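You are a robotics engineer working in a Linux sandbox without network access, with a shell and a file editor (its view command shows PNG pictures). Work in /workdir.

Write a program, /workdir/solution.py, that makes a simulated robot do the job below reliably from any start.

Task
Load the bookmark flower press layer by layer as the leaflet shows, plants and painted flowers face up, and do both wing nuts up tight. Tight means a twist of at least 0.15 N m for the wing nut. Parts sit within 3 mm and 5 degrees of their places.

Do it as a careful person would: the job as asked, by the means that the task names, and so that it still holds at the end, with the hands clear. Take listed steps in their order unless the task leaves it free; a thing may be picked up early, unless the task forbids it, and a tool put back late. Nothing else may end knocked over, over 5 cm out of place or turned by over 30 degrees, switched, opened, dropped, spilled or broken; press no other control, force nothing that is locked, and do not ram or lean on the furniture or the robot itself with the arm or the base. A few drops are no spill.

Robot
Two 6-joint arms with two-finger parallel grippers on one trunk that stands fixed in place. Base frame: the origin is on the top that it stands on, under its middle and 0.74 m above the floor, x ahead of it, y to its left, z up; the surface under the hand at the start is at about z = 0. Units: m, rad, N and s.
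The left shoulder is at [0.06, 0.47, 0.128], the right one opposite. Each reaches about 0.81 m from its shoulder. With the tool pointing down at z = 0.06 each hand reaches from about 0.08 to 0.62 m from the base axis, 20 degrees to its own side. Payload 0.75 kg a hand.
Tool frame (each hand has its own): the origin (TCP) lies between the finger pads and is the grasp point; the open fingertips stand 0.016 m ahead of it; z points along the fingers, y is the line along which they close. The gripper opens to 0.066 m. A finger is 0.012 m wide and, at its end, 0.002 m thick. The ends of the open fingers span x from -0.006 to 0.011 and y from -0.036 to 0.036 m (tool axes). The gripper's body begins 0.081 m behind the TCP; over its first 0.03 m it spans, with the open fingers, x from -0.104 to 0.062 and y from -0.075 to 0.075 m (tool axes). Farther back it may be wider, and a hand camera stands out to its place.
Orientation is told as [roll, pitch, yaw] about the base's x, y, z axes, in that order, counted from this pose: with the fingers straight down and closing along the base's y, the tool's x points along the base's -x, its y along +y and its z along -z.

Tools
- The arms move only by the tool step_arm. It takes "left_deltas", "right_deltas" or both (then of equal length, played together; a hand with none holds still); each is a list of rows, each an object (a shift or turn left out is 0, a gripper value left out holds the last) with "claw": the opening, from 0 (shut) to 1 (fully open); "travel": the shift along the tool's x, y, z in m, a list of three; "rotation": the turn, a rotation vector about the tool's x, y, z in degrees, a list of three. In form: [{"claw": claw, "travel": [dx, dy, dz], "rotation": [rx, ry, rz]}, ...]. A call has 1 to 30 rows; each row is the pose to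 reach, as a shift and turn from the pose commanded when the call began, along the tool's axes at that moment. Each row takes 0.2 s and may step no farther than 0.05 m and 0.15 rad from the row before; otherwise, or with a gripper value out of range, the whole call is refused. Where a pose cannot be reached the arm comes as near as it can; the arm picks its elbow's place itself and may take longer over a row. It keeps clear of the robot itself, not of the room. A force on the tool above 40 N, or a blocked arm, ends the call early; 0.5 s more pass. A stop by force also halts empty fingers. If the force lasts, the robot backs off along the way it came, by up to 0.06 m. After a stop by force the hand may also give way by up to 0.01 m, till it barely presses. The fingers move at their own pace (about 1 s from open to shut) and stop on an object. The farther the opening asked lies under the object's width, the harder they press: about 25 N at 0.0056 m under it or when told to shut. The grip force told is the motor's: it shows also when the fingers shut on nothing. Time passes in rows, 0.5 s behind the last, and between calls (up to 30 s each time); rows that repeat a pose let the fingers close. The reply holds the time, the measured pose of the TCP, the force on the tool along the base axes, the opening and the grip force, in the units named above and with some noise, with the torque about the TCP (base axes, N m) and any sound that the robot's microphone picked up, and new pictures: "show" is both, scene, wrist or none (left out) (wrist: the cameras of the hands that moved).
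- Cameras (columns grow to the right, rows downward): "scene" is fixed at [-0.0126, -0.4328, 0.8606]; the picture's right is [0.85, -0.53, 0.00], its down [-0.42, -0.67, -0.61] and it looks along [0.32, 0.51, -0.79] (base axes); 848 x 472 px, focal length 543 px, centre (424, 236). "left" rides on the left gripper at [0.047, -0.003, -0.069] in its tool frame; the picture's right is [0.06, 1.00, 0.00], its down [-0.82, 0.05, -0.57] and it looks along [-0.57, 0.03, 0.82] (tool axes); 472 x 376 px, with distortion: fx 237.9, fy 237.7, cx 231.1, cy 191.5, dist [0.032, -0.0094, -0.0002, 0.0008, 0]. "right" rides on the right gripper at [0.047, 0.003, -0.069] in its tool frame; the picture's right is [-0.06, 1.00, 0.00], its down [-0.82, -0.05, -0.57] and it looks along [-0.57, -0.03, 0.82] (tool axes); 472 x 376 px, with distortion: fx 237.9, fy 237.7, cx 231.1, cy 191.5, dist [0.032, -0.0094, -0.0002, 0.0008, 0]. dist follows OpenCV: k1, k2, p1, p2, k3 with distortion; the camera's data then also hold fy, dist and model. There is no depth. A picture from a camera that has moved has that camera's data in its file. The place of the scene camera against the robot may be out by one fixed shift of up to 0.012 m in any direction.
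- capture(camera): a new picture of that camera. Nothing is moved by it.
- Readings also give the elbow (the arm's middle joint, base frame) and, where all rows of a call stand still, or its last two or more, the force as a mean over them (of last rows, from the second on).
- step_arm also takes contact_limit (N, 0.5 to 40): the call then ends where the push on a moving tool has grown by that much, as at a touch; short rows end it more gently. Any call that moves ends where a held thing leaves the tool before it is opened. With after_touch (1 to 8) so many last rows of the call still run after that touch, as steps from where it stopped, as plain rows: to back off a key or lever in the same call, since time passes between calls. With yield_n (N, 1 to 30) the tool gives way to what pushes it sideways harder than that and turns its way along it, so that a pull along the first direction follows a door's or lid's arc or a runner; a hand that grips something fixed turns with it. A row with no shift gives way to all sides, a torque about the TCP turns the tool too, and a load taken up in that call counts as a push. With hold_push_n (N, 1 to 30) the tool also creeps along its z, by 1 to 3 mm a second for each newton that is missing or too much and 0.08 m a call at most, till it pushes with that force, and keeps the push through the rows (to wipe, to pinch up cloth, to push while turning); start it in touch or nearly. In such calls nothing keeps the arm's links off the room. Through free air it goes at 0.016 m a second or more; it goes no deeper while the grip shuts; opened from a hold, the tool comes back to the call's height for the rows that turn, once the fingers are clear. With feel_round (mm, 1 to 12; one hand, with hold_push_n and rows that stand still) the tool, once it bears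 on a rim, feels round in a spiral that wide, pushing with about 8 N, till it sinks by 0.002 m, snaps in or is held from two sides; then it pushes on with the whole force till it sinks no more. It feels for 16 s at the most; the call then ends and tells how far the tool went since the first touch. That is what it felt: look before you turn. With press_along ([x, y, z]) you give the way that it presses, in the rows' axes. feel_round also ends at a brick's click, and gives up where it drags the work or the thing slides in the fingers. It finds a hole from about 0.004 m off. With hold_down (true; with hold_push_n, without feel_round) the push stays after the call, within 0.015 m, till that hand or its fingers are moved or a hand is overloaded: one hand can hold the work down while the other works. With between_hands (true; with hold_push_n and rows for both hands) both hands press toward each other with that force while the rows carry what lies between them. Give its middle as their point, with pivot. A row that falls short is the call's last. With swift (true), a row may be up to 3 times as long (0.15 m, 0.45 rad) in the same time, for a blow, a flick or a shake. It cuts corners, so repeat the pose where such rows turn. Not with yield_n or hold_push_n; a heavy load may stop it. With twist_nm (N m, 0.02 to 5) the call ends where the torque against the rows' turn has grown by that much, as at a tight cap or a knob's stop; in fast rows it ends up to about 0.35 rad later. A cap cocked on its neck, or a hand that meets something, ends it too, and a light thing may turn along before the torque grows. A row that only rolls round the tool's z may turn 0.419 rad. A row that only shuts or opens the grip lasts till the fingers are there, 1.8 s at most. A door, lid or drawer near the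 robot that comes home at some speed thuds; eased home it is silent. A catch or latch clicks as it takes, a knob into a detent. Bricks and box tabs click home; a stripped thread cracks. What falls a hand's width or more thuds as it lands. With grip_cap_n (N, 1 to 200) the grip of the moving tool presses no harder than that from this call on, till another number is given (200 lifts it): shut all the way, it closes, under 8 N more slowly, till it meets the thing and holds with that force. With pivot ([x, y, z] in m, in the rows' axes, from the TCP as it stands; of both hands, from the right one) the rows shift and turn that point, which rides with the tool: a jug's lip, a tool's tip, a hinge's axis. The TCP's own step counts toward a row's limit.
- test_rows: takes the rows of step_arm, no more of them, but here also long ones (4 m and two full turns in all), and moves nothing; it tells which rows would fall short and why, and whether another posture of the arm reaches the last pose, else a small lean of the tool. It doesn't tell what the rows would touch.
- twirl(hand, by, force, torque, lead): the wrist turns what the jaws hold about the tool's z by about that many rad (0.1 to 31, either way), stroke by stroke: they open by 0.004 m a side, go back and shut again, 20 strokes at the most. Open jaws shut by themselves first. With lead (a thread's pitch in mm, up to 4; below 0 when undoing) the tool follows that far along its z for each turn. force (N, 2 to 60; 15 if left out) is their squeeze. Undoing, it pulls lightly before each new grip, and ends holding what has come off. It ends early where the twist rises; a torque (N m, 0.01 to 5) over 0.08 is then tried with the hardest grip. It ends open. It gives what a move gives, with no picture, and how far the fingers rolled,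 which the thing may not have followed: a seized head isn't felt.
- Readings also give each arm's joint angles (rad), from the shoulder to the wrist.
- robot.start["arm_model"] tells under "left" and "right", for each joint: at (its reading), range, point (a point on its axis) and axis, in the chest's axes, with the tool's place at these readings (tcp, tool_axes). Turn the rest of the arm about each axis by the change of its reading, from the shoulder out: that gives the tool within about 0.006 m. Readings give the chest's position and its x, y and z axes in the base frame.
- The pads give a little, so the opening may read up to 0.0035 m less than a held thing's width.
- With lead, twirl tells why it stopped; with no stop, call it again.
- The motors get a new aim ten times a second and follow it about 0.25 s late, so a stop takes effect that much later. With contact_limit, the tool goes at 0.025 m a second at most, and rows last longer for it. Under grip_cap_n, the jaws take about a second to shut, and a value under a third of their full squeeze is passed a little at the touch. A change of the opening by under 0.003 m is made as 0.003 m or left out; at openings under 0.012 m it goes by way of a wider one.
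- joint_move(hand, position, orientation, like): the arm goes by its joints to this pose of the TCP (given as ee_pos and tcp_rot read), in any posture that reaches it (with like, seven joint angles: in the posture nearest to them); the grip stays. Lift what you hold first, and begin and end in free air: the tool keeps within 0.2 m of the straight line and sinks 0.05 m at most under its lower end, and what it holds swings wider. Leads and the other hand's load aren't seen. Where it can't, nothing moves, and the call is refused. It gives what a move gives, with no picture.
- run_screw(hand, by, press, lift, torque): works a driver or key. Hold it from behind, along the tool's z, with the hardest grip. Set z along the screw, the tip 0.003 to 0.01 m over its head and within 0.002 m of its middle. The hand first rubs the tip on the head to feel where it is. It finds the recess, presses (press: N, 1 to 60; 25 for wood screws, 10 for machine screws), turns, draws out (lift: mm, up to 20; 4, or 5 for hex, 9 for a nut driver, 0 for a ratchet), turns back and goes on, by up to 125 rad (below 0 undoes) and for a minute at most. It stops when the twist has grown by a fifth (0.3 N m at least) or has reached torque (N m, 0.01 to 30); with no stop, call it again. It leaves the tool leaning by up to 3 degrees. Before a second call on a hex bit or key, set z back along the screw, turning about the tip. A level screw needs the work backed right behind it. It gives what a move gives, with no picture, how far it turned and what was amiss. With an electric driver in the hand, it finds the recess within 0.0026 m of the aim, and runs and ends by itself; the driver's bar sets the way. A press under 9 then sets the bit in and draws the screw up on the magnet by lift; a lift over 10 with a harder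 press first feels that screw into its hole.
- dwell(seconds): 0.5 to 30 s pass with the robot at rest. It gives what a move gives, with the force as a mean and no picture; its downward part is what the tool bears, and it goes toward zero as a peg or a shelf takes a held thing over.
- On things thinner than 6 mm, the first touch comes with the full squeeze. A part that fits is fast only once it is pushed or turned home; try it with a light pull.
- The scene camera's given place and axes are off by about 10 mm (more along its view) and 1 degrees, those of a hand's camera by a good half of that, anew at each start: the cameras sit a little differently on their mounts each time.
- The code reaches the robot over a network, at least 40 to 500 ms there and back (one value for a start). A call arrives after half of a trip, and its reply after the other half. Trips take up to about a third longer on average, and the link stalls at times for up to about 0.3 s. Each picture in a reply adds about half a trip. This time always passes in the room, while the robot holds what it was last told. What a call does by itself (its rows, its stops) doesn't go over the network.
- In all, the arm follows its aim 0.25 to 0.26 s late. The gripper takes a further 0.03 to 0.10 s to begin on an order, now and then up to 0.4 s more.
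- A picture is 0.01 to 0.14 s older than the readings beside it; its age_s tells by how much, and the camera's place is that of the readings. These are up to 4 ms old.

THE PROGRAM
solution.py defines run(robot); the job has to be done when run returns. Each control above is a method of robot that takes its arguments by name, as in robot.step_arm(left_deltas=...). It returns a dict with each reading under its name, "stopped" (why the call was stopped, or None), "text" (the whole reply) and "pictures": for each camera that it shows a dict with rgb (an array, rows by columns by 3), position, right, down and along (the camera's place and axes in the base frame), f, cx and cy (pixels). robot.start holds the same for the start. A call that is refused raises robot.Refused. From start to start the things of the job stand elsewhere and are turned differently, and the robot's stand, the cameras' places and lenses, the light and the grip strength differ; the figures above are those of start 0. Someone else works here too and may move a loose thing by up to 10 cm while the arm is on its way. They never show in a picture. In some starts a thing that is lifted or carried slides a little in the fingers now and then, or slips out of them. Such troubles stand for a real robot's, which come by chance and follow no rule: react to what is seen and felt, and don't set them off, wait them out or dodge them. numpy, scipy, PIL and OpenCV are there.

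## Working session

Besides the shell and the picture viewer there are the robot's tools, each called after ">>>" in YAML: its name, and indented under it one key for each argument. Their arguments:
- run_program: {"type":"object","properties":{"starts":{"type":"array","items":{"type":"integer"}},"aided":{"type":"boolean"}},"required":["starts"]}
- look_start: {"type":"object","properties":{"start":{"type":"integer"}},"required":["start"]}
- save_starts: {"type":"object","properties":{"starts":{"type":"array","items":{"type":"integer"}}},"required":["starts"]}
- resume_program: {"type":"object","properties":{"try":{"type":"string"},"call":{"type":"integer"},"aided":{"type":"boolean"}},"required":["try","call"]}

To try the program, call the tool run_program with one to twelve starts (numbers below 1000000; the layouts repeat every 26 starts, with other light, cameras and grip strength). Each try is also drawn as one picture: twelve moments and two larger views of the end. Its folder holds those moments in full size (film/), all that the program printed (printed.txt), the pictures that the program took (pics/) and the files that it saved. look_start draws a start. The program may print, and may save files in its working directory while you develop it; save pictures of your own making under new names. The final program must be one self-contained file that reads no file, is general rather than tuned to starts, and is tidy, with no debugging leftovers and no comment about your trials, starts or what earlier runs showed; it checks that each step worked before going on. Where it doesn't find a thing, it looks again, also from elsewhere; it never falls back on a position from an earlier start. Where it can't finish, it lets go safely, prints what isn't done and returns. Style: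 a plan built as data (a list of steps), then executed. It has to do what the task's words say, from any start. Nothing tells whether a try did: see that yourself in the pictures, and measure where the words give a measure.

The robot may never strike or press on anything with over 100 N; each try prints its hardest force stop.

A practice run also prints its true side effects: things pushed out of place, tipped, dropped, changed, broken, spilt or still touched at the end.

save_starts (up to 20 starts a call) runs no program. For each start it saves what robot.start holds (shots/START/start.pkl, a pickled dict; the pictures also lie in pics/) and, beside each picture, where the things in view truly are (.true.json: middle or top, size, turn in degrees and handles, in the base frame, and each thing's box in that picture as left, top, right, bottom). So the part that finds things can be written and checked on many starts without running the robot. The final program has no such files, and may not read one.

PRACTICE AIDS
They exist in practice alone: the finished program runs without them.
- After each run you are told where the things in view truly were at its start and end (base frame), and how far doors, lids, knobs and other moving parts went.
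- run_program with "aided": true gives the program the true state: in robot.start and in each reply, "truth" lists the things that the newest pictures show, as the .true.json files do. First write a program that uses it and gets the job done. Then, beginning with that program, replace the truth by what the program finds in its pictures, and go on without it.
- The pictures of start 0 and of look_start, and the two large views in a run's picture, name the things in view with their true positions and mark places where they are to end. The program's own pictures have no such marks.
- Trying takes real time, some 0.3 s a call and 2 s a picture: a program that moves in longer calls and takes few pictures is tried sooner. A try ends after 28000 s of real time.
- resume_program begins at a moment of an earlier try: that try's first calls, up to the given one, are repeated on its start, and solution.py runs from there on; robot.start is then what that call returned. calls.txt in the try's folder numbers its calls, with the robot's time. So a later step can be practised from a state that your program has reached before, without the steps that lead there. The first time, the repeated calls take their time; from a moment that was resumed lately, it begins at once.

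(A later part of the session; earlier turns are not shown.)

```bash
cd /workdir && cat build.sh && wc -l src/* && cat src/o_screw.py
```

```text
#!/bin/bash
cat /workdir/src/[a-w]_*.py ${1:-/workdir/src/z_main.py} > /workdir/solution.py
   151 src/a_geom.py
   122 src/b_view.py
   119 src/c_grid.py
   285 src/d_edges.py
   117 src/e_nut.py
   291 src/f_find.py
    57 src/g_room.py
   387 src/h_arm.py
   505 src/m_job.py
   236 src/n_nuts.py
   288 src/o_screw.py
    79 src/w_debug.py
    87 src/z_main.py
  2724 total


# ---------------------------------------------------------------- doing the wing nuts up

class Screwed:
    """A wing nut on its bolt: the arm that turns it, its pose, and the angle it has been turned by."""

    PITCH = 0.001
    FREE_HEIGHT = BOLT_TOP - 0.0018

    def __init__(self, arm, pose):
        self.arm, self.pose = arm, flat_frame(*pose[:3, 3], yaw_of(pose))
        self.turned = max(0.0, 2 * np.pi * (self.FREE_HEIGHT - pose[2, 3]) / self.PITCH)

    def turn(self, angle):
        self.turned += angle
        self.pose = self.pose @ flat_frame(0, 0, -self.PITCH * angle / (2 * np.pi), -angle)


class Fastener(NutHandler):
    """Starts a wing nut on its bolt, then runs it down and tightens it while the other hand holds the press.

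    The nut is run down by the ends of its wings. That grip twists out before the nut is tight, so for the
    last part the fingers stand between the wings and push their faces.
    """

    PUSH_GAP, CLEAR_GAP, FINGER_MIDDLE, PUSH_ANGLE = 0.018, 0.043, 0.002, 0.75
    TOOL_OVER_NUT = 0.0208
    ROLL, BACK, FAST, SLOW = 2.6, 0.8, 0.41, 0.14
    SQUARE = 0.05
    SNUG, TIGHT = 0.12, 0.36

    def over_bolt(self, arm, end, roll):
        """The tool straight down over a bolt, with its last joint at this angle."""
        place = (*self.bolt(end)[:2], 0.09)
        joints = arm.joints_for(tool_at(place, 0.0))
        if joints is None:
            raise Trouble(f'the {arm.hand} hand cannot reach its bolt')
        joints[5] = arm.clockwise * roll
        return tool_at(place, yaw_of(arm.pose_at(joints)) + np.pi)

    def set_on_bolt(self, grasp, end):
        """Lowers a held nut onto the bolt's tip; tells whether it sits there, and square."""
        arm = grasp.arm

        def tool(bottom):
            yaw = yaw_of(self.over_bolt(arm, end, self.BACK - self.ROLL) @ grasp.held)
            return flat_frame(*self.bolt(end)[:2], bottom, yaw) @ inverse(grasp.held)

        if angle_between(grasp.held[:3, 2], [0, 0, -1]) > 0.09:
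            raise Trouble('the wing nut has tipped in the fingers')
        view = arm.over_to(tool(BOLT_TOP + 0.035))
        self.see_held(grasp, NUT, view)
        NUT.hide(view, view.tool @ grasp.held)
        if not self.see_press(view):
            raise Trouble('the press is not where it was')
        self.see_held(grasp, NUT, arm.go_and_look(tool(BOLT_TOP + 0.007), pace=0.008))
        for _ in range(3):
            mouths = apply(grasp.held, NUT.mouths())
            arm.settle(tool(BOLT_TOP), mouths, (0.0005, 0.0015, 0.018), above=0.004)
            if self.see_held(grasp, NUT, arm.look()) < 0.0006:
                break
        arm.dip(mouths, Screwed.FREE_HEIGHT)
        self.see_held(grasp, NUT, arm.look())
        pose = arm.pose @ grasp.held
        error = pose[:3, 3] - self.bolt(end)
        trace('dipped', error * 1e3, pose[:2, 2] * 1e3, arm.force)
        return error[2] < -0.0007 and np.linalg.norm(error[:2]) < 0.002 and np.linalg.norm(pose[:2, 2]) < self.SQUARE

    def lift_off(self, grasp, end):
        """Lifts a held nut off the bolt's tip; where its thread has caught and the press comes along, lowers it again.

        Tells whether it came free.
        """
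        arm, low = grasp.arm, grasp.arm.pose
        view = arm.go_and_look(shifted(low, [0, 0, 0.025]), pace=0.004)
        NUT.hide(view, view.tool @ grasp.held)
        washer = self.seat(arm, WASHER, end, self.stack_top)
        stayed, lifted = (fit_outline([view], WASHER, pose, ON_MAT * [0.1, 0.1, 1, 1, 1, 0.1], (5, 3, 2, 1.5))[1]
                          for pose in (washer, shifted(washer, (view.tool - low)[:3, 3])))
        trace('lift off', '%.2f %.2f' % (stayed, lifted))
        if lifted > max(stayed, 0.5):
            arm.go(low, pace=0.004)
            return False
        self.carried = grasp
        return True

    def slid_off(self, grasp, end, view):
        """Whether a held nut is beside its bolt, rather than having dragged the press along."""
        pose = view.tool @ grasp.held

        def beside():
            return np.linalg.norm(pose[:2, 3] - self.bolt(end)[:2]) > 0.004

        NUT.hide(view, pose)
        return beside() and self.see_press(view) and beside()

    def start_nut(self, grasp, end):
        """Sets a held nut on its bolt, gives it most of a turn and lets go."""
        arm = grasp.arm
        self.use(arm)
        for _ in range(6):
            if not self.set_on_bolt(grasp, end) and self.lift_off(grasp, end):
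                continue
            self.carried, self.brought, before = None, grasp, arm.roll
            view = arm.look(arm.roll_to(self.ROLL, 0.25, show=True))
            self.see_held(grasp, NUT, view)
            trace('started', ((arm.pose @ grasp.held)[:3, 3] - self.bolt(end)) * 1e3, (arm.pose @ grasp.held)[:2, 2] * 1e3, arm.force, arm.twist)
            if self.slid_off(grasp, end, view) and self.lift_off(grasp, end):
                continue
            nut = self.nuts[end] = Screwed(arm, arm.pose @ grasp.held)
            nut.turned = arm.roll - before
            arm.grip(self.CLEAR_GAP)
            return nut
        raise Trouble('the wing nut does not go onto its bolt')

    def steady_press(self, end):
        """The hand on the other side takes the top board by its end, leaning out of the turning hand's sweep."""
        arm = self.own_arm(-end)
        top = raised(self.press, self.stack_top) @ flat_frame(0, 0, 0, (end < 0) * np.pi)
        tool = top @ tool_at((-0.075, 0, -0.009), 0.0, 0.8) @ frame(None, (-0.003, 0, 0.004 - TIP))
        self.busy.add(arm)
        before = self.press
        if not self.see_press(arm.over_to(shifted(tool, [0, 0, 0.035]), claw=FULL_GAP)):
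            raise Trouble('the press is not where it was')
        moved = self.press @ inverse(before)
        self.close_on(Grasp(arm, moved @ tool, moved @ top, 2 * BOARD.half[1], FULL_GAP), 25)
        arm.bear_down(0.015)

    @staticmethod
    def see_nut_on_bolt(views, guess):
        """The pose of a nut that stands on a bolt near the guess; None where there is none."""
        spread = np.array([0.002, 0.002, 0.0015, 0.004, 0.004, 0.15])
        fits = [fit_outline(views, NUT, guess, spread, (6, 4, 3, 2, 2))[:2]]
        turned = [guess @ flat_frame(0, 0, 0, yaw) for yaw in np.arange(0, np.pi, 0.1)]
        for view in views[::-1]:
            if max(fit[1] for fit in fits) < 0.7:
                fits.append(fit_outline(views, NUT, NUT.slide(view, turned, 25), 2 * spread, (6, 4, 3, 2, 2))[:2])
        pose, share = max(fits, key=lambda fit: fit[1])
        trace('on bolt', pose[:3, 3] * 1e3, 'off', (pose - guess)[:3, 3] * 1e3, '%.0f' % np.degrees(wrap(yaw_of(pose) - yaw_of(guess), np.pi)), ['%.2f' % fit[1] for fit in fits])
        if share > 0.75 or (share > 0.45 and is_brass(views[-1], pose)):
            return flat_frame(*pose[:3, 3], yaw_of(pose))
        return None

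    def come_round(self, nut, across, lowest, offset=0.0):
        """Opens the hand and winds it round to the first angle above lowest at which it meets the wings.

        across is the angle from the wings to the tool's x, and offset where along that x the nut is to be.
        """
        arm = nut.arm
        first = arm.look()
        for _ in range(3):
            roll = lowest + (arm.roll + yaw_of(arm.pose) - yaw_of(nut.pose) - across - lowest) % np.pi
            view = arm.look(arm.roll_to(roll, self.FAST, claw=self.CLEAR_GAP, show=True))
            pose = self.see_nut_on_bolt([first, view], nut.pose)
            if pose is None:
                first = arm.look(arm.roll_to(roll - 2 * np.sign(roll), self.FAST, show=True))
                continue
            nut.pose = pose
            askew = wrap(yaw_of(pose) + across - yaw_of(arm.pose), np.pi)
            if abs(askew) < 0.15:
                tool = tool_at(pose[:3, 3] + [0, 0, self.TOOL_OVER_NUT], yaw_of(arm.pose) + np.pi + askew)
                aim = arm.aim
                arm.settle(tool @ frame(None, (-offset, 0, 0)), [(0, 0, 0.009)], (0.0013, 0.002, 0.05), tries=8)
                if arm.aim is not aim:
                    arm.bear_down(0.0)
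                return
        raise Trouble('the wing nut does not stand on its bolt')

    def stroke(self, nut, angle, pace, **options):
        """Shuts the fingers on the ends of the wings and turns them; tells whether the nut went along freely."""
        arm, before = nut.arm, nut.arm.roll
        try:
            arm.roll_to(before + angle, pace, hold=1, claw=0.0, **options)
            free = abs(arm.gap - self.WIDTH) < 0.004
        except Trouble:
            free = False
        nut.turn(arm.roll - before)
        trace('stroke', '%.2f of %.2f' % (arm.roll - before, angle), 'turned %.1f' % nut.turned, free, 'twist %.2f' % arm.twist, 'gap %.1f' % (arm.gap * 1e3), arm.force)
        if not free:
            arm.grip(self.CLEAR_GAP)
        return free

    def run_down(self, nut):
        """Turns a nut till it bears; tells whether it is then down on its washer, rather than jammed higher up."""
        seat, stopped_at = self.stack_top + WASHER.height, -np.inf
        for _ in range(30):
            self.come_round(nut, np.pi / 2, -self.ROLL)
            wary = nut.turned < max(10, stopped_at + 1) or nut.pose[2, 3] < seat + 0.001
            if not self.stroke(nut, self.ROLL - nut.arm.roll, self.SLOW if wary else self.FAST, twist_nm=self.SNUG):
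                if nut.pose[2, 3] < seat + 0.0015:
                    return True
                if nut.turned < stopped_at + 1:
                    return False
                stopped_at = nut.turned
        raise Trouble('the wing nut does not run down')

    def back_off(self, nut, end):
        """Unscrews a jammed nut and lifts it off its bolt; gives the grasp on it."""
        arm, grasp = nut.arm, self.brought
        for _ in range(20):
            self.come_round(nut, np.pi / 2, self.ROLL + 0.2 - np.pi)
            angle = arm.roll + self.ROLL
            if -0.5 < nut.turned - angle < 1.5:
                angle = nut.turned - 1.5
            if self.stroke(nut, -angle, 0.25) and nut.turned < 0:
                grasp.held = inverse(arm.pose) @ nut.pose
                self.carried = grasp
                del self.nuts[end]
                arm.rise(arm.pose[2, 3] + 0.012, pace=0.003)
                self.own_arm(-end).grip(FULL_GAP)
                self.see_held(grasp, NUT, arm.look())
                return grasp
        raise Trouble('the jammed wing nut does not come off')

    def wrench(self, arm):
        """Turns on in small steps till the twist is reached; gives the twist that the nut has borne twice."""
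        twists = [0.0, 0.0]
        while min(twists[-2:]) < self.TIGHT and len(twists) < 20 and arm.roll < self.ROLL + 0.3:
            try:
                arm.swivel(0.03 if twists[-1] < self.TIGHT else 0.002, self.FINGER_MIDDLE, 0.015)
            except Trouble:
                return 0.0
            twists.append(arm.twist)
            trace('wrench', 'roll %.3f' % arm.roll, 'lag', (arm.aim - arm.joints) * 1e3, 'twist %.2f' % arm.twist, 'gap %.1f' % (arm.gap * 1e3), arm.force)
        return min(twists[-2:])

    def tighten(self, nut):
        """Pushes the faces of the wings round till the nut is tight; gives the twist."""
        arm = nut.arm
        for _ in range(8):
            self.come_round(nut, 0.0, -self.ROLL, self.FINGER_MIDDLE)
            arm.grip(self.PUSH_GAP)
            before = arm.roll
            try:
                arm.swivel(self.ROLL - before, self.FINGER_MIDDLE, 0.06, twist_nm=self.SNUG)
                bears = arm.twist > self.SNUG + 0.05
            except Trouble:
                bears = True
            twist = self.wrench(arm) if bears else 0.0
            nut.turn(max(0.0, arm.roll - before - self.PUSH_ANGLE))
            trace('pushed', '%.2f' % (arm.roll - before), twist)
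            arm.grip(self.CLEAR_GAP)
            if twist >= self.TIGHT:
                return twist
        raise Trouble('the wing nut does not come tight')

    def return_to_nut(self, end):
        """Looks whether a nut stands on this bolt, and if so brings the open hand down round it."""
        arm, known = self.own_arm(end), self.nuts.pop(end, None)
        self.use(arm)
        for rolls in ((-1.5, 1.5), (-2.5, 0.5))[:2 if known else 1]:
            views = [arm.over_to(shifted(self.over_bolt(arm, end, rolls[0]), [0, 0, 0.02]), claw=self.CLEAR_GAP),
                     arm.look(arm.roll_to(rolls[1], self.FAST, show=True))]
            guess = known.pose if known else flat_frame(*self.bolt(end)[:2], Screwed.FREE_HEIGHT, 0.0)
            pose = self.see_nut_on_bolt(views, guess)
            if pose is not None:
                nut = self.nuts[end] = known or Screwed(arm, pose)
                nut.pose = pose
                arm.go(frame(arm.pose[:3, :3], pose[:3, 3] + [0, 0, self.TOOL_OVER_NUT]), pace=0.006)
                arm.bear_down(0.0)
                return nut
        return None

    def let_go(self):
        """Opens both hands where they are and lifts them clear."""
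        for arm in self.arms:
            arm.sag = arm.SAG.copy()
            arm.grip(FULL_GAP)
        for arm in self.arms:
            arm.rise(TRAVEL_HEIGHT + 0.01, pace=0.015)

    def fasten(self, kind, end):
        """Does the wing nut at this end up tight, fetching it first if it is not on its bolt yet."""
        if self.retrying:
            self.take_stock(kind, end)
        nut = self.return_to_nut(end) if self.retrying else None
        nut = nut or self.start_nut(self.fetch_nut(end), end)
        for _ in range(4):
            self.steady_press(end)
            if self.run_down(nut):
                twist = self.tighten(nut)
                self.let_go()
                self.see_press(nut.arm.look())
                print(f'The {nut.arm.hand} wing nut is tight with {twist:.2f} N m.')
                return
            nut = self.start_nut(self.back_off(nut, end), end)
        raise Trouble('the wing nut jams on its bolt')
```

```bash
cd /workdir && cat src/z_main.py && cat exp/t_lift.py
```

```text
# ---------------------------------------------------------------- the job

RIGHT, BOTH, LEFT = -1, 0, 1
BOLTS = {RIGHT: 'the right bolt', BOTH: 'both bolts', LEFT: 'the left bolt'}

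PLAN = [
    ('lay', 'card', BOTH),
    ('lay', 'pansy sheet', BOTH),
    ('lay', 'blotter', BOTH),
    ('lay', 'card', BOTH),
    ('lay', 'fern sheet', BOTH),
    ('lay', 'blotter', BOTH),
    ('lay', 'top board', BOTH),
    ('lay', 'washer', RIGHT),
    ('lay', 'washer', LEFT),
    ('fasten', 'wing nut', RIGHT),
    ('fasten', 'wing nut', LEFT),
]

MISHAPS = (Trouble, ValueError, cv2.error)


class Job(Fastener):
    """Carries the steps out, and takes a step up again after a mishap."""

    TRIES = 10

    def free_hands(self):
        """Puts down what is still held, then opens the hands and lifts them."""
        grasp, self.carried = self.carried, None
        if grasp is not None and grasp.holds:
            self.put_back(grasp)
        self.let_go()

    def get_ready(self):
        self.find_mat()
        for arm in self.arms:
            self.take_bearings(arm)

    def carry_out(self, action, kind, end):
        self.missed = []
        for attempt in range(self.TRIES):
            try:
                self.retrying = attempt > 0
                if self.retrying:
                    self.free_hands()
                for arm in self.arms:
                    if arm.lost or attempt % 4 == 3:
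                        self.use(arm)
                        self.take_bearings(arm)
                getattr(self, action)(kind, end)
                return
            except MISHAPS as trouble:
                trace('TROUBLE', trouble, '' if isinstance(trouble, Trouble) else __import__('traceback').format_exc())
                show_truth('')
                print(f'Trouble with the {kind}: {trouble}.')
        raise Trouble(f'the {kind} did not go into its place')

    def finish(self):
        """Leaves the hands open and clear of the work."""
        self.free_hands()
        for arm in self.arms:
            if arm.mount is not None:
                self.rest(arm)


def run(robot):
    job, steps = Job(robot), list(PLAN)
    try:
        job.get_ready()
        while steps:
            trace('=== STEP', steps[0])
            job.carry_out(*steps[0])
            show_truth('press', steps[0][1])
            steps.pop(0)
            save_state(job, len(PLAN) - len(steps))
        print('The press is loaded and both wing nuts are tight.')
    except MISHAPS as trouble:
        print(f'Stopped: {trouble}. Not done:')
        for action, kind, end in steps:
            print(f'- {action} the {kind} on {BOLTS[end]}')
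    try:
        job.finish()
    except MISHAPS as trouble:
        print(f'The hands may not be clear: {trouble}.')


# ---------------------------------------------------------------- the job

RIGHT, BOTH, LEFT = -1, 0, 1
BOLTS = {RIGHT: 'the right bolt', BOTH: 'both bolts', LEFT: 'the left bolt'}

PLAN = [
    ('lay', 'card', BOTH),
    ('lay', 'pansy sheet', BOTH),
    ('lay', 'blotter', BOTH),
    ('lay', 'card', BOTH),
    ('lay', 'fern sheet', BOTH),
    ('lay', 'blotter', BOTH),
    ('lay', 'top board', BOTH),
    ('lay', 'washer', RIGHT),
    ('lay', 'washer', LEFT),
    ('fasten', 'wing nut', RIGHT),
    ('fasten', 'wing nut', LEFT),
]

MISHAPS = (Trouble, ValueError, cv2.error)


class Job(Fastener):
    """Carries the steps out, and takes a step up again after a mishap."""

    TRIES = 10

    def free_hands(self):
        """Puts down what is still held, then opens the hands and lifts them."""
        grasp, self.carried = self.carried, None
        if grasp is not None and grasp.holds:
            self.put_back(grasp)
        self.let_go()

    def get_ready(self):
        self.find_mat()
        for arm in self.arms:
            self.take_bearings(arm)

    def carry_out(self, action, kind, end):
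        self.missed = []
        for attempt in range(self.TRIES):
            try:
                self.retrying = attempt > 0
                if self.retrying:
                    self.free_hands()
                for arm in self.arms:
                    if arm.lost or attempt % 4 == 3:
                        self.use(arm)
                        self.take_bearings(arm)
                getattr(self, action)(kind, end)
                return
            except MISHAPS as trouble:
                trace('TROUBLE', trouble, '' if isinstance(trouble, Trouble) else __import__('traceback').format_exc())
                show_truth('')
                print(f'Trouble with the {kind}: {trouble}.')
        raise Trouble(f'the {kind} did not go into its place')

    def finish(self):
        """Leaves the hands open and clear of the work."""
        self.free_hands()
        for arm in self.arms:
            if arm.mount is not None:
                self.rest(arm)


def run(robot):
    job = load_state(robot, '/workdir/runs/036_start179/state_9.pkl')
    end = -1
    grasp = job.fetch_nut(end)
    arm = grasp.arm
    job.use(arm)
    for number, (forward, back) in enumerate([(0, 0), (0, 0), (0, .8), (.3, .8), (0, 0), (.3, 0), (0, .8), (1.5, 0), (4.4, .8), (0, .8), (0, 0), (.1, .4), (.1, 0), (4.4, .8)]):
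        try:
            sits = job.set_on_bolt(grasp, end)
        except Trouble as trouble:
            print('trouble', trouble)
            job.free_hands()
            grasp = job.fetch_nut(end)
            continue
        start = arm.roll
        if forward:
            arm.roll_to(start + forward, 0.25)
        if back:
            arm.roll_to(start - back, 0.25)
        for again in range(3):
            low = arm.pose
            view = arm.go_and_look(shifted(low, [0, 0, 0.016]), pace=0.004)
            NUT.hide(view, view.tool @ grasp.held)
            board = raised(job.press, job.stack_top)
            narrow = fit_outline([view], THREADED_BOARD, board, ON_MAT * [0.5, 0.5, 1, 1, 1, 0.4], (8, 4, 2))[1]
            wide = fit_outline([view], THREADED_BOARD, board, ON_MAT, (24, 16, 8, 4, 2))[1]
            washer = job.seat(arm, WASHER, end, job.stack_top)
            old = [fit_outline([view], WASHER, pose, ON_MAT * [0.1, 0.1, 1, 1, 1, 0.1], (5, 3, 2, 1.5))[1] for pose in (washer, shifted(washer, (view.tool - low)[:3, 3]))]
            z = [t['centre'][2] for t in DEBUG['truth'] if 'top board' in t['name']]
            print(number, forward, back, 'sits', sits, 'again', again, 'v', view.number, 'lift %.1f' % ((view.tool - low)[2, 3] * 1e3), 'board %.2f %.2f' % (narrow, wide), 'washer %.2f %.2f' % tuple(old), 'true z', z)
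            if z and z[0] < 0.0545:
                break
            arm.go(low, pace=0.004)
            arm.roll_to(max(-2.9, min(start, arm.roll) - 0.5), 0.25)
    job.free_hands()
```

```bash
cd /workdir && cat src/h_arm.py
```

```text
# ---------------------------------------------------------------- the arms

class Trouble(Exception):
    """A step did not work out; the message says how."""


TRAVEL_HEIGHT = 0.108


def tool_at(origin, heading, lean=0.0):
    """A tool pose with the fingers down and its camera looking toward heading; lean tips the fingers that way."""
    return frame(turn([0, 0, heading]) @ turn([0, -lean, 0]) @ TOOL_DOWN, origin)


class Arm:
    """One arm, moved in the mat's frame.

    Every picture of the grid refines a filter over the arm's place against the mat, the offsets of its
    joints and the seat of its camera, so that the readings give the true pose between pictures.
    """

    DRAG = np.array([0.003, 0.012, 0.005, 0.002, 0.003, 0.004])
    SCATTER = np.array([0.001, 0.002, 0.0015, 0.0025, 0.003, 0.002])
    SAG = np.array([0.0, -0.017, -0.007, 0.0, 0.0, 0.0])

    def __init__(self, rig, hand):
        start = rig.robot.start
        self.rig, self.hand = rig, hand
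        self.side = 1 if hand == 'left' else -1
        self.chain = Chain(start['arm_model'][hand], frame(np.array(start['chest axes']).T, start['chest position']))
        self.place = np.eye(4)
        self.offsets = np.zeros(6)
        self.mount = None
        self.cover = None
        self.tint = np.ones(3)
        self.sag = self.SAG.copy()
        self.adrift = False
        self.doubts = 0
        self.read(start)
        pose, _, axes = self.chain.links(self.joints)
        self.clockwise = np.sign(axes[5] @ pose[:3, 2])
        self.aim = self.joints + self.sag
        self.looked_from = self.joints

    def read(self, reply):
        self.told = frame(Rotation.from_euler('xyz', reply[self.hand + '_tcp_rot']).as_matrix() @ TOOL_DOWN,
                          reply[self.hand + '_ee_pos'])
        rough = np.array(reply[self.hand + '_joint angles'])[Chain.JOINTS]
        fine = self.chain.solve(self.told, rough)
        self.joints = fine if fine is not None and np.abs(fine - rough).max() < 0.012 else rough
        self.gap = reply[self.hand + '_finger_gap']
        self.force = np.array(reply[self.hand + '_contact_force'])
        self.twist = -float(self.told[:3, 2] @ reply[self.hand + '_torque'])

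    def pose_at(self, joints):
        return self.place @ self.chain.forward(joints + self.offsets)

    @property
    def pose(self):
        return self.pose_at(self.joints)

    def joints_for(self, target, near=None):
        """The readings at which the tool truly is at target; None where it can't be."""
        local = inverse(self.place) @ target
        if near is None:
            out = local[:2, 3] - self.chain.points[0, :2]
            swing = np.arctan2(out[1], out[0]) * self.chain.axes[0, 2]
            near = np.array([swing, 0.2, 1.5, 0.0, 1.4, 0.0])
        joints = self.chain.solve(local, near + self.offsets)
        return None if joints is None else joints - self.offsets

    def slack(self, target):
        """How far (rad) the joints stay from their ends and from a stretched elbow at target."""
        joints = self.joints_for(target)
        if joints is None:
            return -1.0
        joints[5] = wrap(joints[5])
        room = np.minimum(joints - self.chain.limits[:, 0], self.chain.limits[:, 1] - joints)
        return float(min(room.min(), joints[2] - 0.35, joints[4] - 0.25, 1.9 - abs(joints[3])))

    def hull(self, target, gap):
        """Points over the fingers, the gripper and the forearm with the tool at target."""
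        points = apply(target, np.vstack([finger_points(gap), BODY]))
        joints = self.joints_for(target)
        if joints is None:
            return points
        elbow, wrist = apply(self.place, self.chain.links(joints + self.offsets)[1][[2, 4]])
        forearm = np.linspace(elbow, wrist, 10)[:, None] + 0.035 * np.vstack([np.eye(3), -np.eye(3)])
        return np.vstack([points, forearm.reshape(-1, 3)])

    # ------------------------------------------------------------ seeing

    def picture(self, reply=None):
        if reply is None:
            reply = self.rig.call('capture', camera=self.hand)
        return View(reply['pictures'][self.hand], self.tint)

    def calibrate(self, reply, least):
        """Seats the camera by the fingertips and the arm by at least so many grid points; tells whether it could."""
        self.tint = colour_cast(reply['pictures'][self.hand]) * dimness(reply['pictures'][self.hand])
        view = self.picture(reply)
        mount, mount_cover, share = fit_mount([(view, self.gap)], inverse(self.told) @ view.told)
        if share < 0.7:
            return False
        hide_fingers(view, mount, self.gap)
        camera = Grid(view).first_fix(self.told @ mount, least)
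        if camera is None:
            return False
        place = camera @ inverse(self.told @ mount)
        self.mount, self.offsets, self.doubts = mount, np.zeros(6), 0
        self.place = flat_frame(0, 0, 0, yaw_of(place))
        self.place[:2, 3] = camera[:2, 3] - (self.place @ self.told @ mount)[:2, 3]
        self.cover = np.diag(np.square([0.03, 0.03, 0.002, 0.005, 0.005, 0.06,
                                        0.025, 0.015, 0.015, 0.035, 0.03, 0.05] + [0.0] * 6))
        self.cover[12:, 12:] = mount_cover
        self._absorb(camera, np.diag(np.square([0.002] * 3 + [0.005] * 3)))
        return True

    def _changed(self, change):
        return nudged(self.place, change[:6]), self.offsets + change[6:12], nudged(self.mount, change[12:])

    def _camera(self):
        """Where the filter puts the camera, and how that depends on the filter's state."""
        camera = self.pose @ self.mount
        columns = []
        for change in 1e-5 * np.eye(18):
            place, offsets, mount = self._changed(change)
            columns.append(difference(place @ self.chain.forward(self.joints + offsets) @ mount, camera) / 1e-5)
        return camera, np.array(columns).T

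    def _absorb(self, seen, noise):
        cover = self.cover
        change = np.zeros(18)
        for _ in range(3):
            camera, slope = self._camera()
            gain = cover @ slope.T @ np.linalg.inv(slope @ cover @ slope.T + noise)
            step = gain @ (difference(seen, camera) + slope @ change) - change
            self.place, self.offsets, self.mount = self._changed(step)
            change += step
        self.cover = (np.eye(18) - gain @ slope) @ cover

    @property
    def lost(self):
        """Whether the grid has shown far from where it was expected, twice running."""
        return self.doubts > 1

    def look(self, reply=None):
        """A new picture, with the camera's true pose."""
        view = self.picture(reply)
        hide_fingers(view, self.mount, self.gap)
        drift = 0.0004 + 0.001 * min(np.abs(self.joints - self.looked_from).max(), 1.0)
        self.looked_from = self.joints
        self.cover[6:12, 6:12] += drift ** 2 * np.eye(6)
        guess, slope = self._camera()
        doubt = slope @ self.cover @ slope.T
        seen, cover, count = Grid(view).locate(guess, 2 * np.sqrt(np.diag(doubt)) + ([0.003] * 3 + [0.012] * 3))
        noise = 0.5 * cover + np.diag(np.square([0.0001] * 3 + [0.0005] * 3))
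        surprise = difference(seen, guess)
        odd = surprise @ np.linalg.solve(doubt + noise, surprise)
        if count >= 150:
            self.doubts = self.doubts + 1 if np.linalg.norm(surprise[:3]) > 0.022 else 0
        if self.lost:
            raise Trouble(f'the {self.hand} arm is not where its readings put it')
        if count >= 150 and not self.doubts:
            if odd > 30:
                self.cover[6:12, 6:12] += drift ** 2 * min(odd / 6, 100) * np.eye(6)
            self._absorb(seen, noise)
        view.pose = self.pose @ self.mount
        view.tool = self.pose
        trace('look', self.hand, 'n', count, 'surprise', surprise * 1e3, 'odd %.0f' % odd, 'tool', view.tool[:3, 3] * 1e3, view=view)
        return view

    # ------------------------------------------------------------ moving

    def spaced(self, aims):
        """The aims, with more put between those that lie too far apart for one row."""
        rows = [self.aim]
        for aim in aims:
            step = difference(self.chain.forward(aim), self.chain.forward(rows[-1]))
            most = 0.415 if np.array_equal(aim[:5], rows[-1][:5]) else 0.145
            count = int(max(np.linalg.norm(step[:3]) / 0.048, np.linalg.norm(step[3:]) / most)) + 1
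            rows += list(np.linspace(rows[-1], aim, count + 1)[1:])
        return rows[1:]

    def send(self, aims, claw=None, claw_from=0, show=False, **options):
        """Plays rows of joint aims; raises Trouble where the arm is stopped or falls short."""
        aims, reply = self.spaced(aims), None
        for first in range(0, len(aims), 30):
            origin = inverse(self.chain.forward(self.aim))
            rows = []
            for number, aim in enumerate(aims[first:first + 30], first):
                step = origin @ self.chain.forward(aim)
                rows.append({'travel': step[:3, 3].tolist(), 'rotation': np.degrees(turn_of(step)).tolist()})
                if claw is not None and number >= claw_from:
                    rows[-1]['claw'] = float(np.clip(claw / FULL_GAP, 0.0, 1.0))
            last = first + 30 >= len(aims)
            reply = self.rig.call('step_arm', show='wrist' if show and last else 'none',
                                  **{self.hand + '_deltas': rows}, **options)
            self.aim = aims[first:first + 30][-1]
            trace_joints(self, rows)
            short = [reply[key] for key in reply if 'out of reach' in key]
            if reply['stopped'] or short:
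                for arm in self.rig.arms.values() if reply['stopped'] else [self]:
                    arm.aim, arm.adrift = arm.joints.copy(), True
                raise Trouble(f"the {self.hand} arm stopped: {reply['stopped'] or short[0]}")
        return reply

    def path(self, targets, pace):
        """Readings along straight lines through the targets, a row apart."""
        joints, pose, rows = self.joints, self.pose, []
        for target in targets:
            goal = self.joints_for(target)
            if goal is not None:
                goal[5] = wrap(goal[5])
            if goal is None or abs(goal[5]) > self.chain.limits[5, 1] - 0.02:
                raise Trouble(f'the {self.hand} arm cannot reach {np.round(target[:3, 3], 3)}')
            swept = [self.pose_at(joints + (goal - joints) * k / 8) for k in range(9)]
            turned = max(np.linalg.norm(difference(a, b)[3:]) for a, b in zip(swept, swept[1:])) * 8
            count = int(np.ceil(max(np.linalg.norm(target[:3, 3] - pose[:3, 3]) / pace, turned / 0.115, 1)))
            for share in np.arange(1, count + 1) / count:
                between = joints + (goal - joints) * share
                on_line = frame(self.pose_at(between)[:3, :3], pose[:3, 3] + (target - pose)[:3, 3] * share)
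                exact = self.joints_for(on_line, between)
                rows.append(between if exact is None else exact)
            joints, pose = goal, target
        return rows

    def follow(self, rows, hold=1, **options):
        """Leads the joints through these readings, with their friction made up for."""
        before, aims = self.joints, []
        reached, way = before, np.zeros(6)
        for joints in rows:
            moving = np.abs(joints - reached) > 0.5 * self.SCATTER
            way = np.where(moving, np.sign(joints - reached), way)
            reached = np.where(moving, joints, reached)
            aims.append(reached + self.sag + way * self.DRAG)
        reply = self.send(aims + aims[-1:] * hold, **options)
        self.learn_sag(way, (self.joints - before) * way > 2 * self.SCATTER, 0.4)
        return reply

    def learn_sag(self, way, slid, rate):
        """Joints that have just slid show how far off their aim they balance."""
        self.sag += rate * slid * np.clip(self.aim - self.joints - way * self.DRAG - self.sag, -0.01, 0.01)

    def go(self, *targets, pace=0.035, **options):
        return self.follow(self.path(targets, pace), **options)

    def rise(self, height, **options):
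        """Lifts the tool straight up till its point is at this height."""
        if self.pose[2, 3] < height - 0.004:
            self.go(raised(self.pose, height), **options)

    def over_to(self, target, look=True, **options):
        """Goes to a pose by way of free air, and looks there."""
        if self.adrift:
            self.rise(TRAVEL_HEIGHT + 0.01, pace=0.015)
            self.reset_to(self.chain.forward(self.joints + self.SAG))
        height = max(TRAVEL_HEIGHT, min(target[2, 3], self.pose[2, 3]))
        way = difference(target, self.pose)
        aside = np.linalg.norm(way[:2]) >= 0.015 or np.linalg.norm(way[3:]) >= 0.2
        stops = [raised(pose, height) for pose in (self.pose, target) if aside and pose[2, 3] < height - 0.004]
        return (self.go_and_look if look else self.go)(*stops, target, **options)

    def go_and_look(self, *targets, **options):
        return self.look(self.go(*targets, show=True, hold=2, **options))

    def grip(self, gap, **options):
        """Sets the fingers, with the joints aimed where they balance."""
        return self.send([self.joints + self.sag] * 3, claw=gap, claw_from=1, **options)

    @property
    def roll(self):
        """The last joint's angle, counted clockwise as seen from behind the tool."""
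        return self.clockwise * self.joints[5]

    def roll_to(self, roll, pace, hold=2, **options):
        """Turns the last joint alone; the fingers, if they are to be set, go first."""
        goal = np.r_[self.aim[:5], self.clockwise * roll]
        rows = np.linspace(self.aim, goal, int(np.ceil(abs(goal[5] - self.aim[5]) / pace)) + 1)
        return self.send(list(rows[0 if 'claw' in options else 1:]) + [goal] * hold, **options)

    def swivel(self, angle, about, pace, **options):
        """Turns the tool clockwise round an axis that lies this far along its x."""
        axis, aims = self.pose @ frame(None, (about, 0, 0)), []
        for step in np.linspace(0, angle, int(np.ceil(abs(angle) / pace)) + 1)[1:]:
            near = self.joints + np.r_[np.zeros(5), self.clockwise * step]
            joints = self.joints_for(axis @ flat_frame(0, 0, 0, step) @ frame(None, (-about, 0, 0)), near)
            aims.append(self.aim + (near if joints is None else joints) - self.joints)
        return self.send(aims + aims[-1:], **options)

    def bear_down(self, lead):
        """Aims the joints where they balance, but the shoulder this far (rad) beyond, to press lightly."""
        self.send([self.joints + self.sag + [0, lead, 0, 0, 0, 0]])

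    def sunk(self, joints, points, height):
        """The joints with the shoulder alone turned till the points are at this mean height."""
        joints = joints.copy()
        for _ in range(2):
            here, lower = (apply(self.pose_at(joints + [0, step, 0, 0, 0, 0]), points)[:, 2].mean()
                           for step in (0, 1e-3))
            joints[1] += 1e-3 * (height - here) / (lower - here)
        return joints

    def misfit(self, joints, target, points, limits, above):
        """The errors of points riding with the tool, and of its lean and height, each over its limit."""
        wanted = apply(target, points)
        height = apply(self.pose_at(joints), points)[:, 2].mean() - wanted[:, 2].mean()
        if above:
            joints = self.sunk(joints, points, wanted[:, 2].mean())
        pose = self.pose_at(joints)
        errors = (apply(pose, points) - wanted) / [limits[0], limits[0], limits[1]]
        hover = (height - above) / (0.55 * above) if above else 0.0
        return errors, np.r_[difference(pose, target)[3:] / limits[2], hover]

    def dip(self, points, height, tries=3):
        """Lowers the points to a height by the shoulder alone, so that no other joint can slip them aside."""
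        for extra in 0.001 * np.arange(tries):
            start = self.joints
            goal = self.sunk(start, points, height - extra)
            self.follow([start + (goal - start) * share for share in (0.25, 0.5, 0.75, 1.0)])
            if apply(self.pose, points)[:, 2].mean() < height + 0.0008:
                return

    def settle(self, target, points=((0, 0, TIP),), limits=(0.0006, 0.0015, 0.03), above=0.0, tries=24):
        """Nudges the sticky joints till the points are within the limits (sideways, in height, lean).

        With above, the tool stays about that far over the target, placed so that a dip will bring it there.
        """
        boost, asked = np.zeros(6), np.zeros(6)
        for attempt in range(tries + 1):
            errors, lean = self.misfit(self.joints, target, points, limits, above)
            worst = max(np.linalg.norm(errors[:, :2], axis=1).max(), np.abs(errors[:, 2]).max(), np.abs(lean).max())
            near = worst <= 1.0 + 0.07 * max(0, attempt - 6)
            if near or attempt == tries:
                trace('settle', attempt, 'worst %.2f' % worst)
                return near
            error = np.r_[errors.ravel(), lean]
            slope = np.array([np.concatenate(self.misfit(self.joints + step, target, points, limits, above), None)
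                              - error for step in 1e-5 * np.eye(6)]).T / 1e-5
            best, change = np.inf, None
            for chosen in map(np.array, itertools.product((False, True), repeat=6)):
                if chosen.any():
                    step = np.linalg.lstsq(slope[:, chosen], -error, rcond=None)[0]
                    cost = np.sum((error + slope[:, chosen] @ step) ** 2)
                    cost += np.sum((slope * self.SCATTER)[:, chosen] ** 2)
                    if cost < best:
                        best, change = cost, np.zeros(6)
                        change[chosen] = step
            way, before = np.sign(change), self.joints
            boost = np.where(way == asked, np.minimum(boost, 0.012), 0.0)
            aim = before + change + self.sag + way * (self.DRAG + boost)
            self.send([(self.aim + aim) / 2, aim])
            moved = (self.joints - before) * way
            boost = np.where(moved < 0.4 * np.abs(change), boost + 0.8 * self.SCATTER + 0.3 * np.abs(change), 0.0)
            asked = way
            self.learn_sag(way, moved > self.SCATTER, 0.3)

    def reset_to(self, told):
        """Goes by the joints to a pose as the readings give it, after which the aim is known exactly."""
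        angles = Rotation.from_matrix(told[:3, :3] @ TOOL_DOWN).as_euler('xyz')
        like = self.chain.solve(told, self.joints)
        self.adrift = False
        self.rig.call('joint_move', hand=self.hand, position=told[:3, 3].tolist(), orientation=angles.tolist(),
                      like=np.insert(self.joints if like is None else like, 2, 0.0).tolist())
        aim, self.sag = self.chain.solve(told, self.joints), self.SAG.copy()
        self.aim = self.joints + self.sag if aim is None else aim


class Rig:
    """The robot with both its arms."""

    def __init__(self, robot):
        self.robot = robot
        self.arms = {hand: Arm(self, hand) for hand in ('left', 'right')}

    def call(self, control, **arguments):
        try:
            reply = getattr(self.robot, control)(**arguments)
        except self.robot.Refused as refusal:
            raise Trouble(f'{control} was refused: {refusal}') from refusal
        for arm in self.arms.values():
            if arm.hand + '_ee_pos' in reply:
                arm.read(reply)
        record(control, arguments, reply)
        return reply
```

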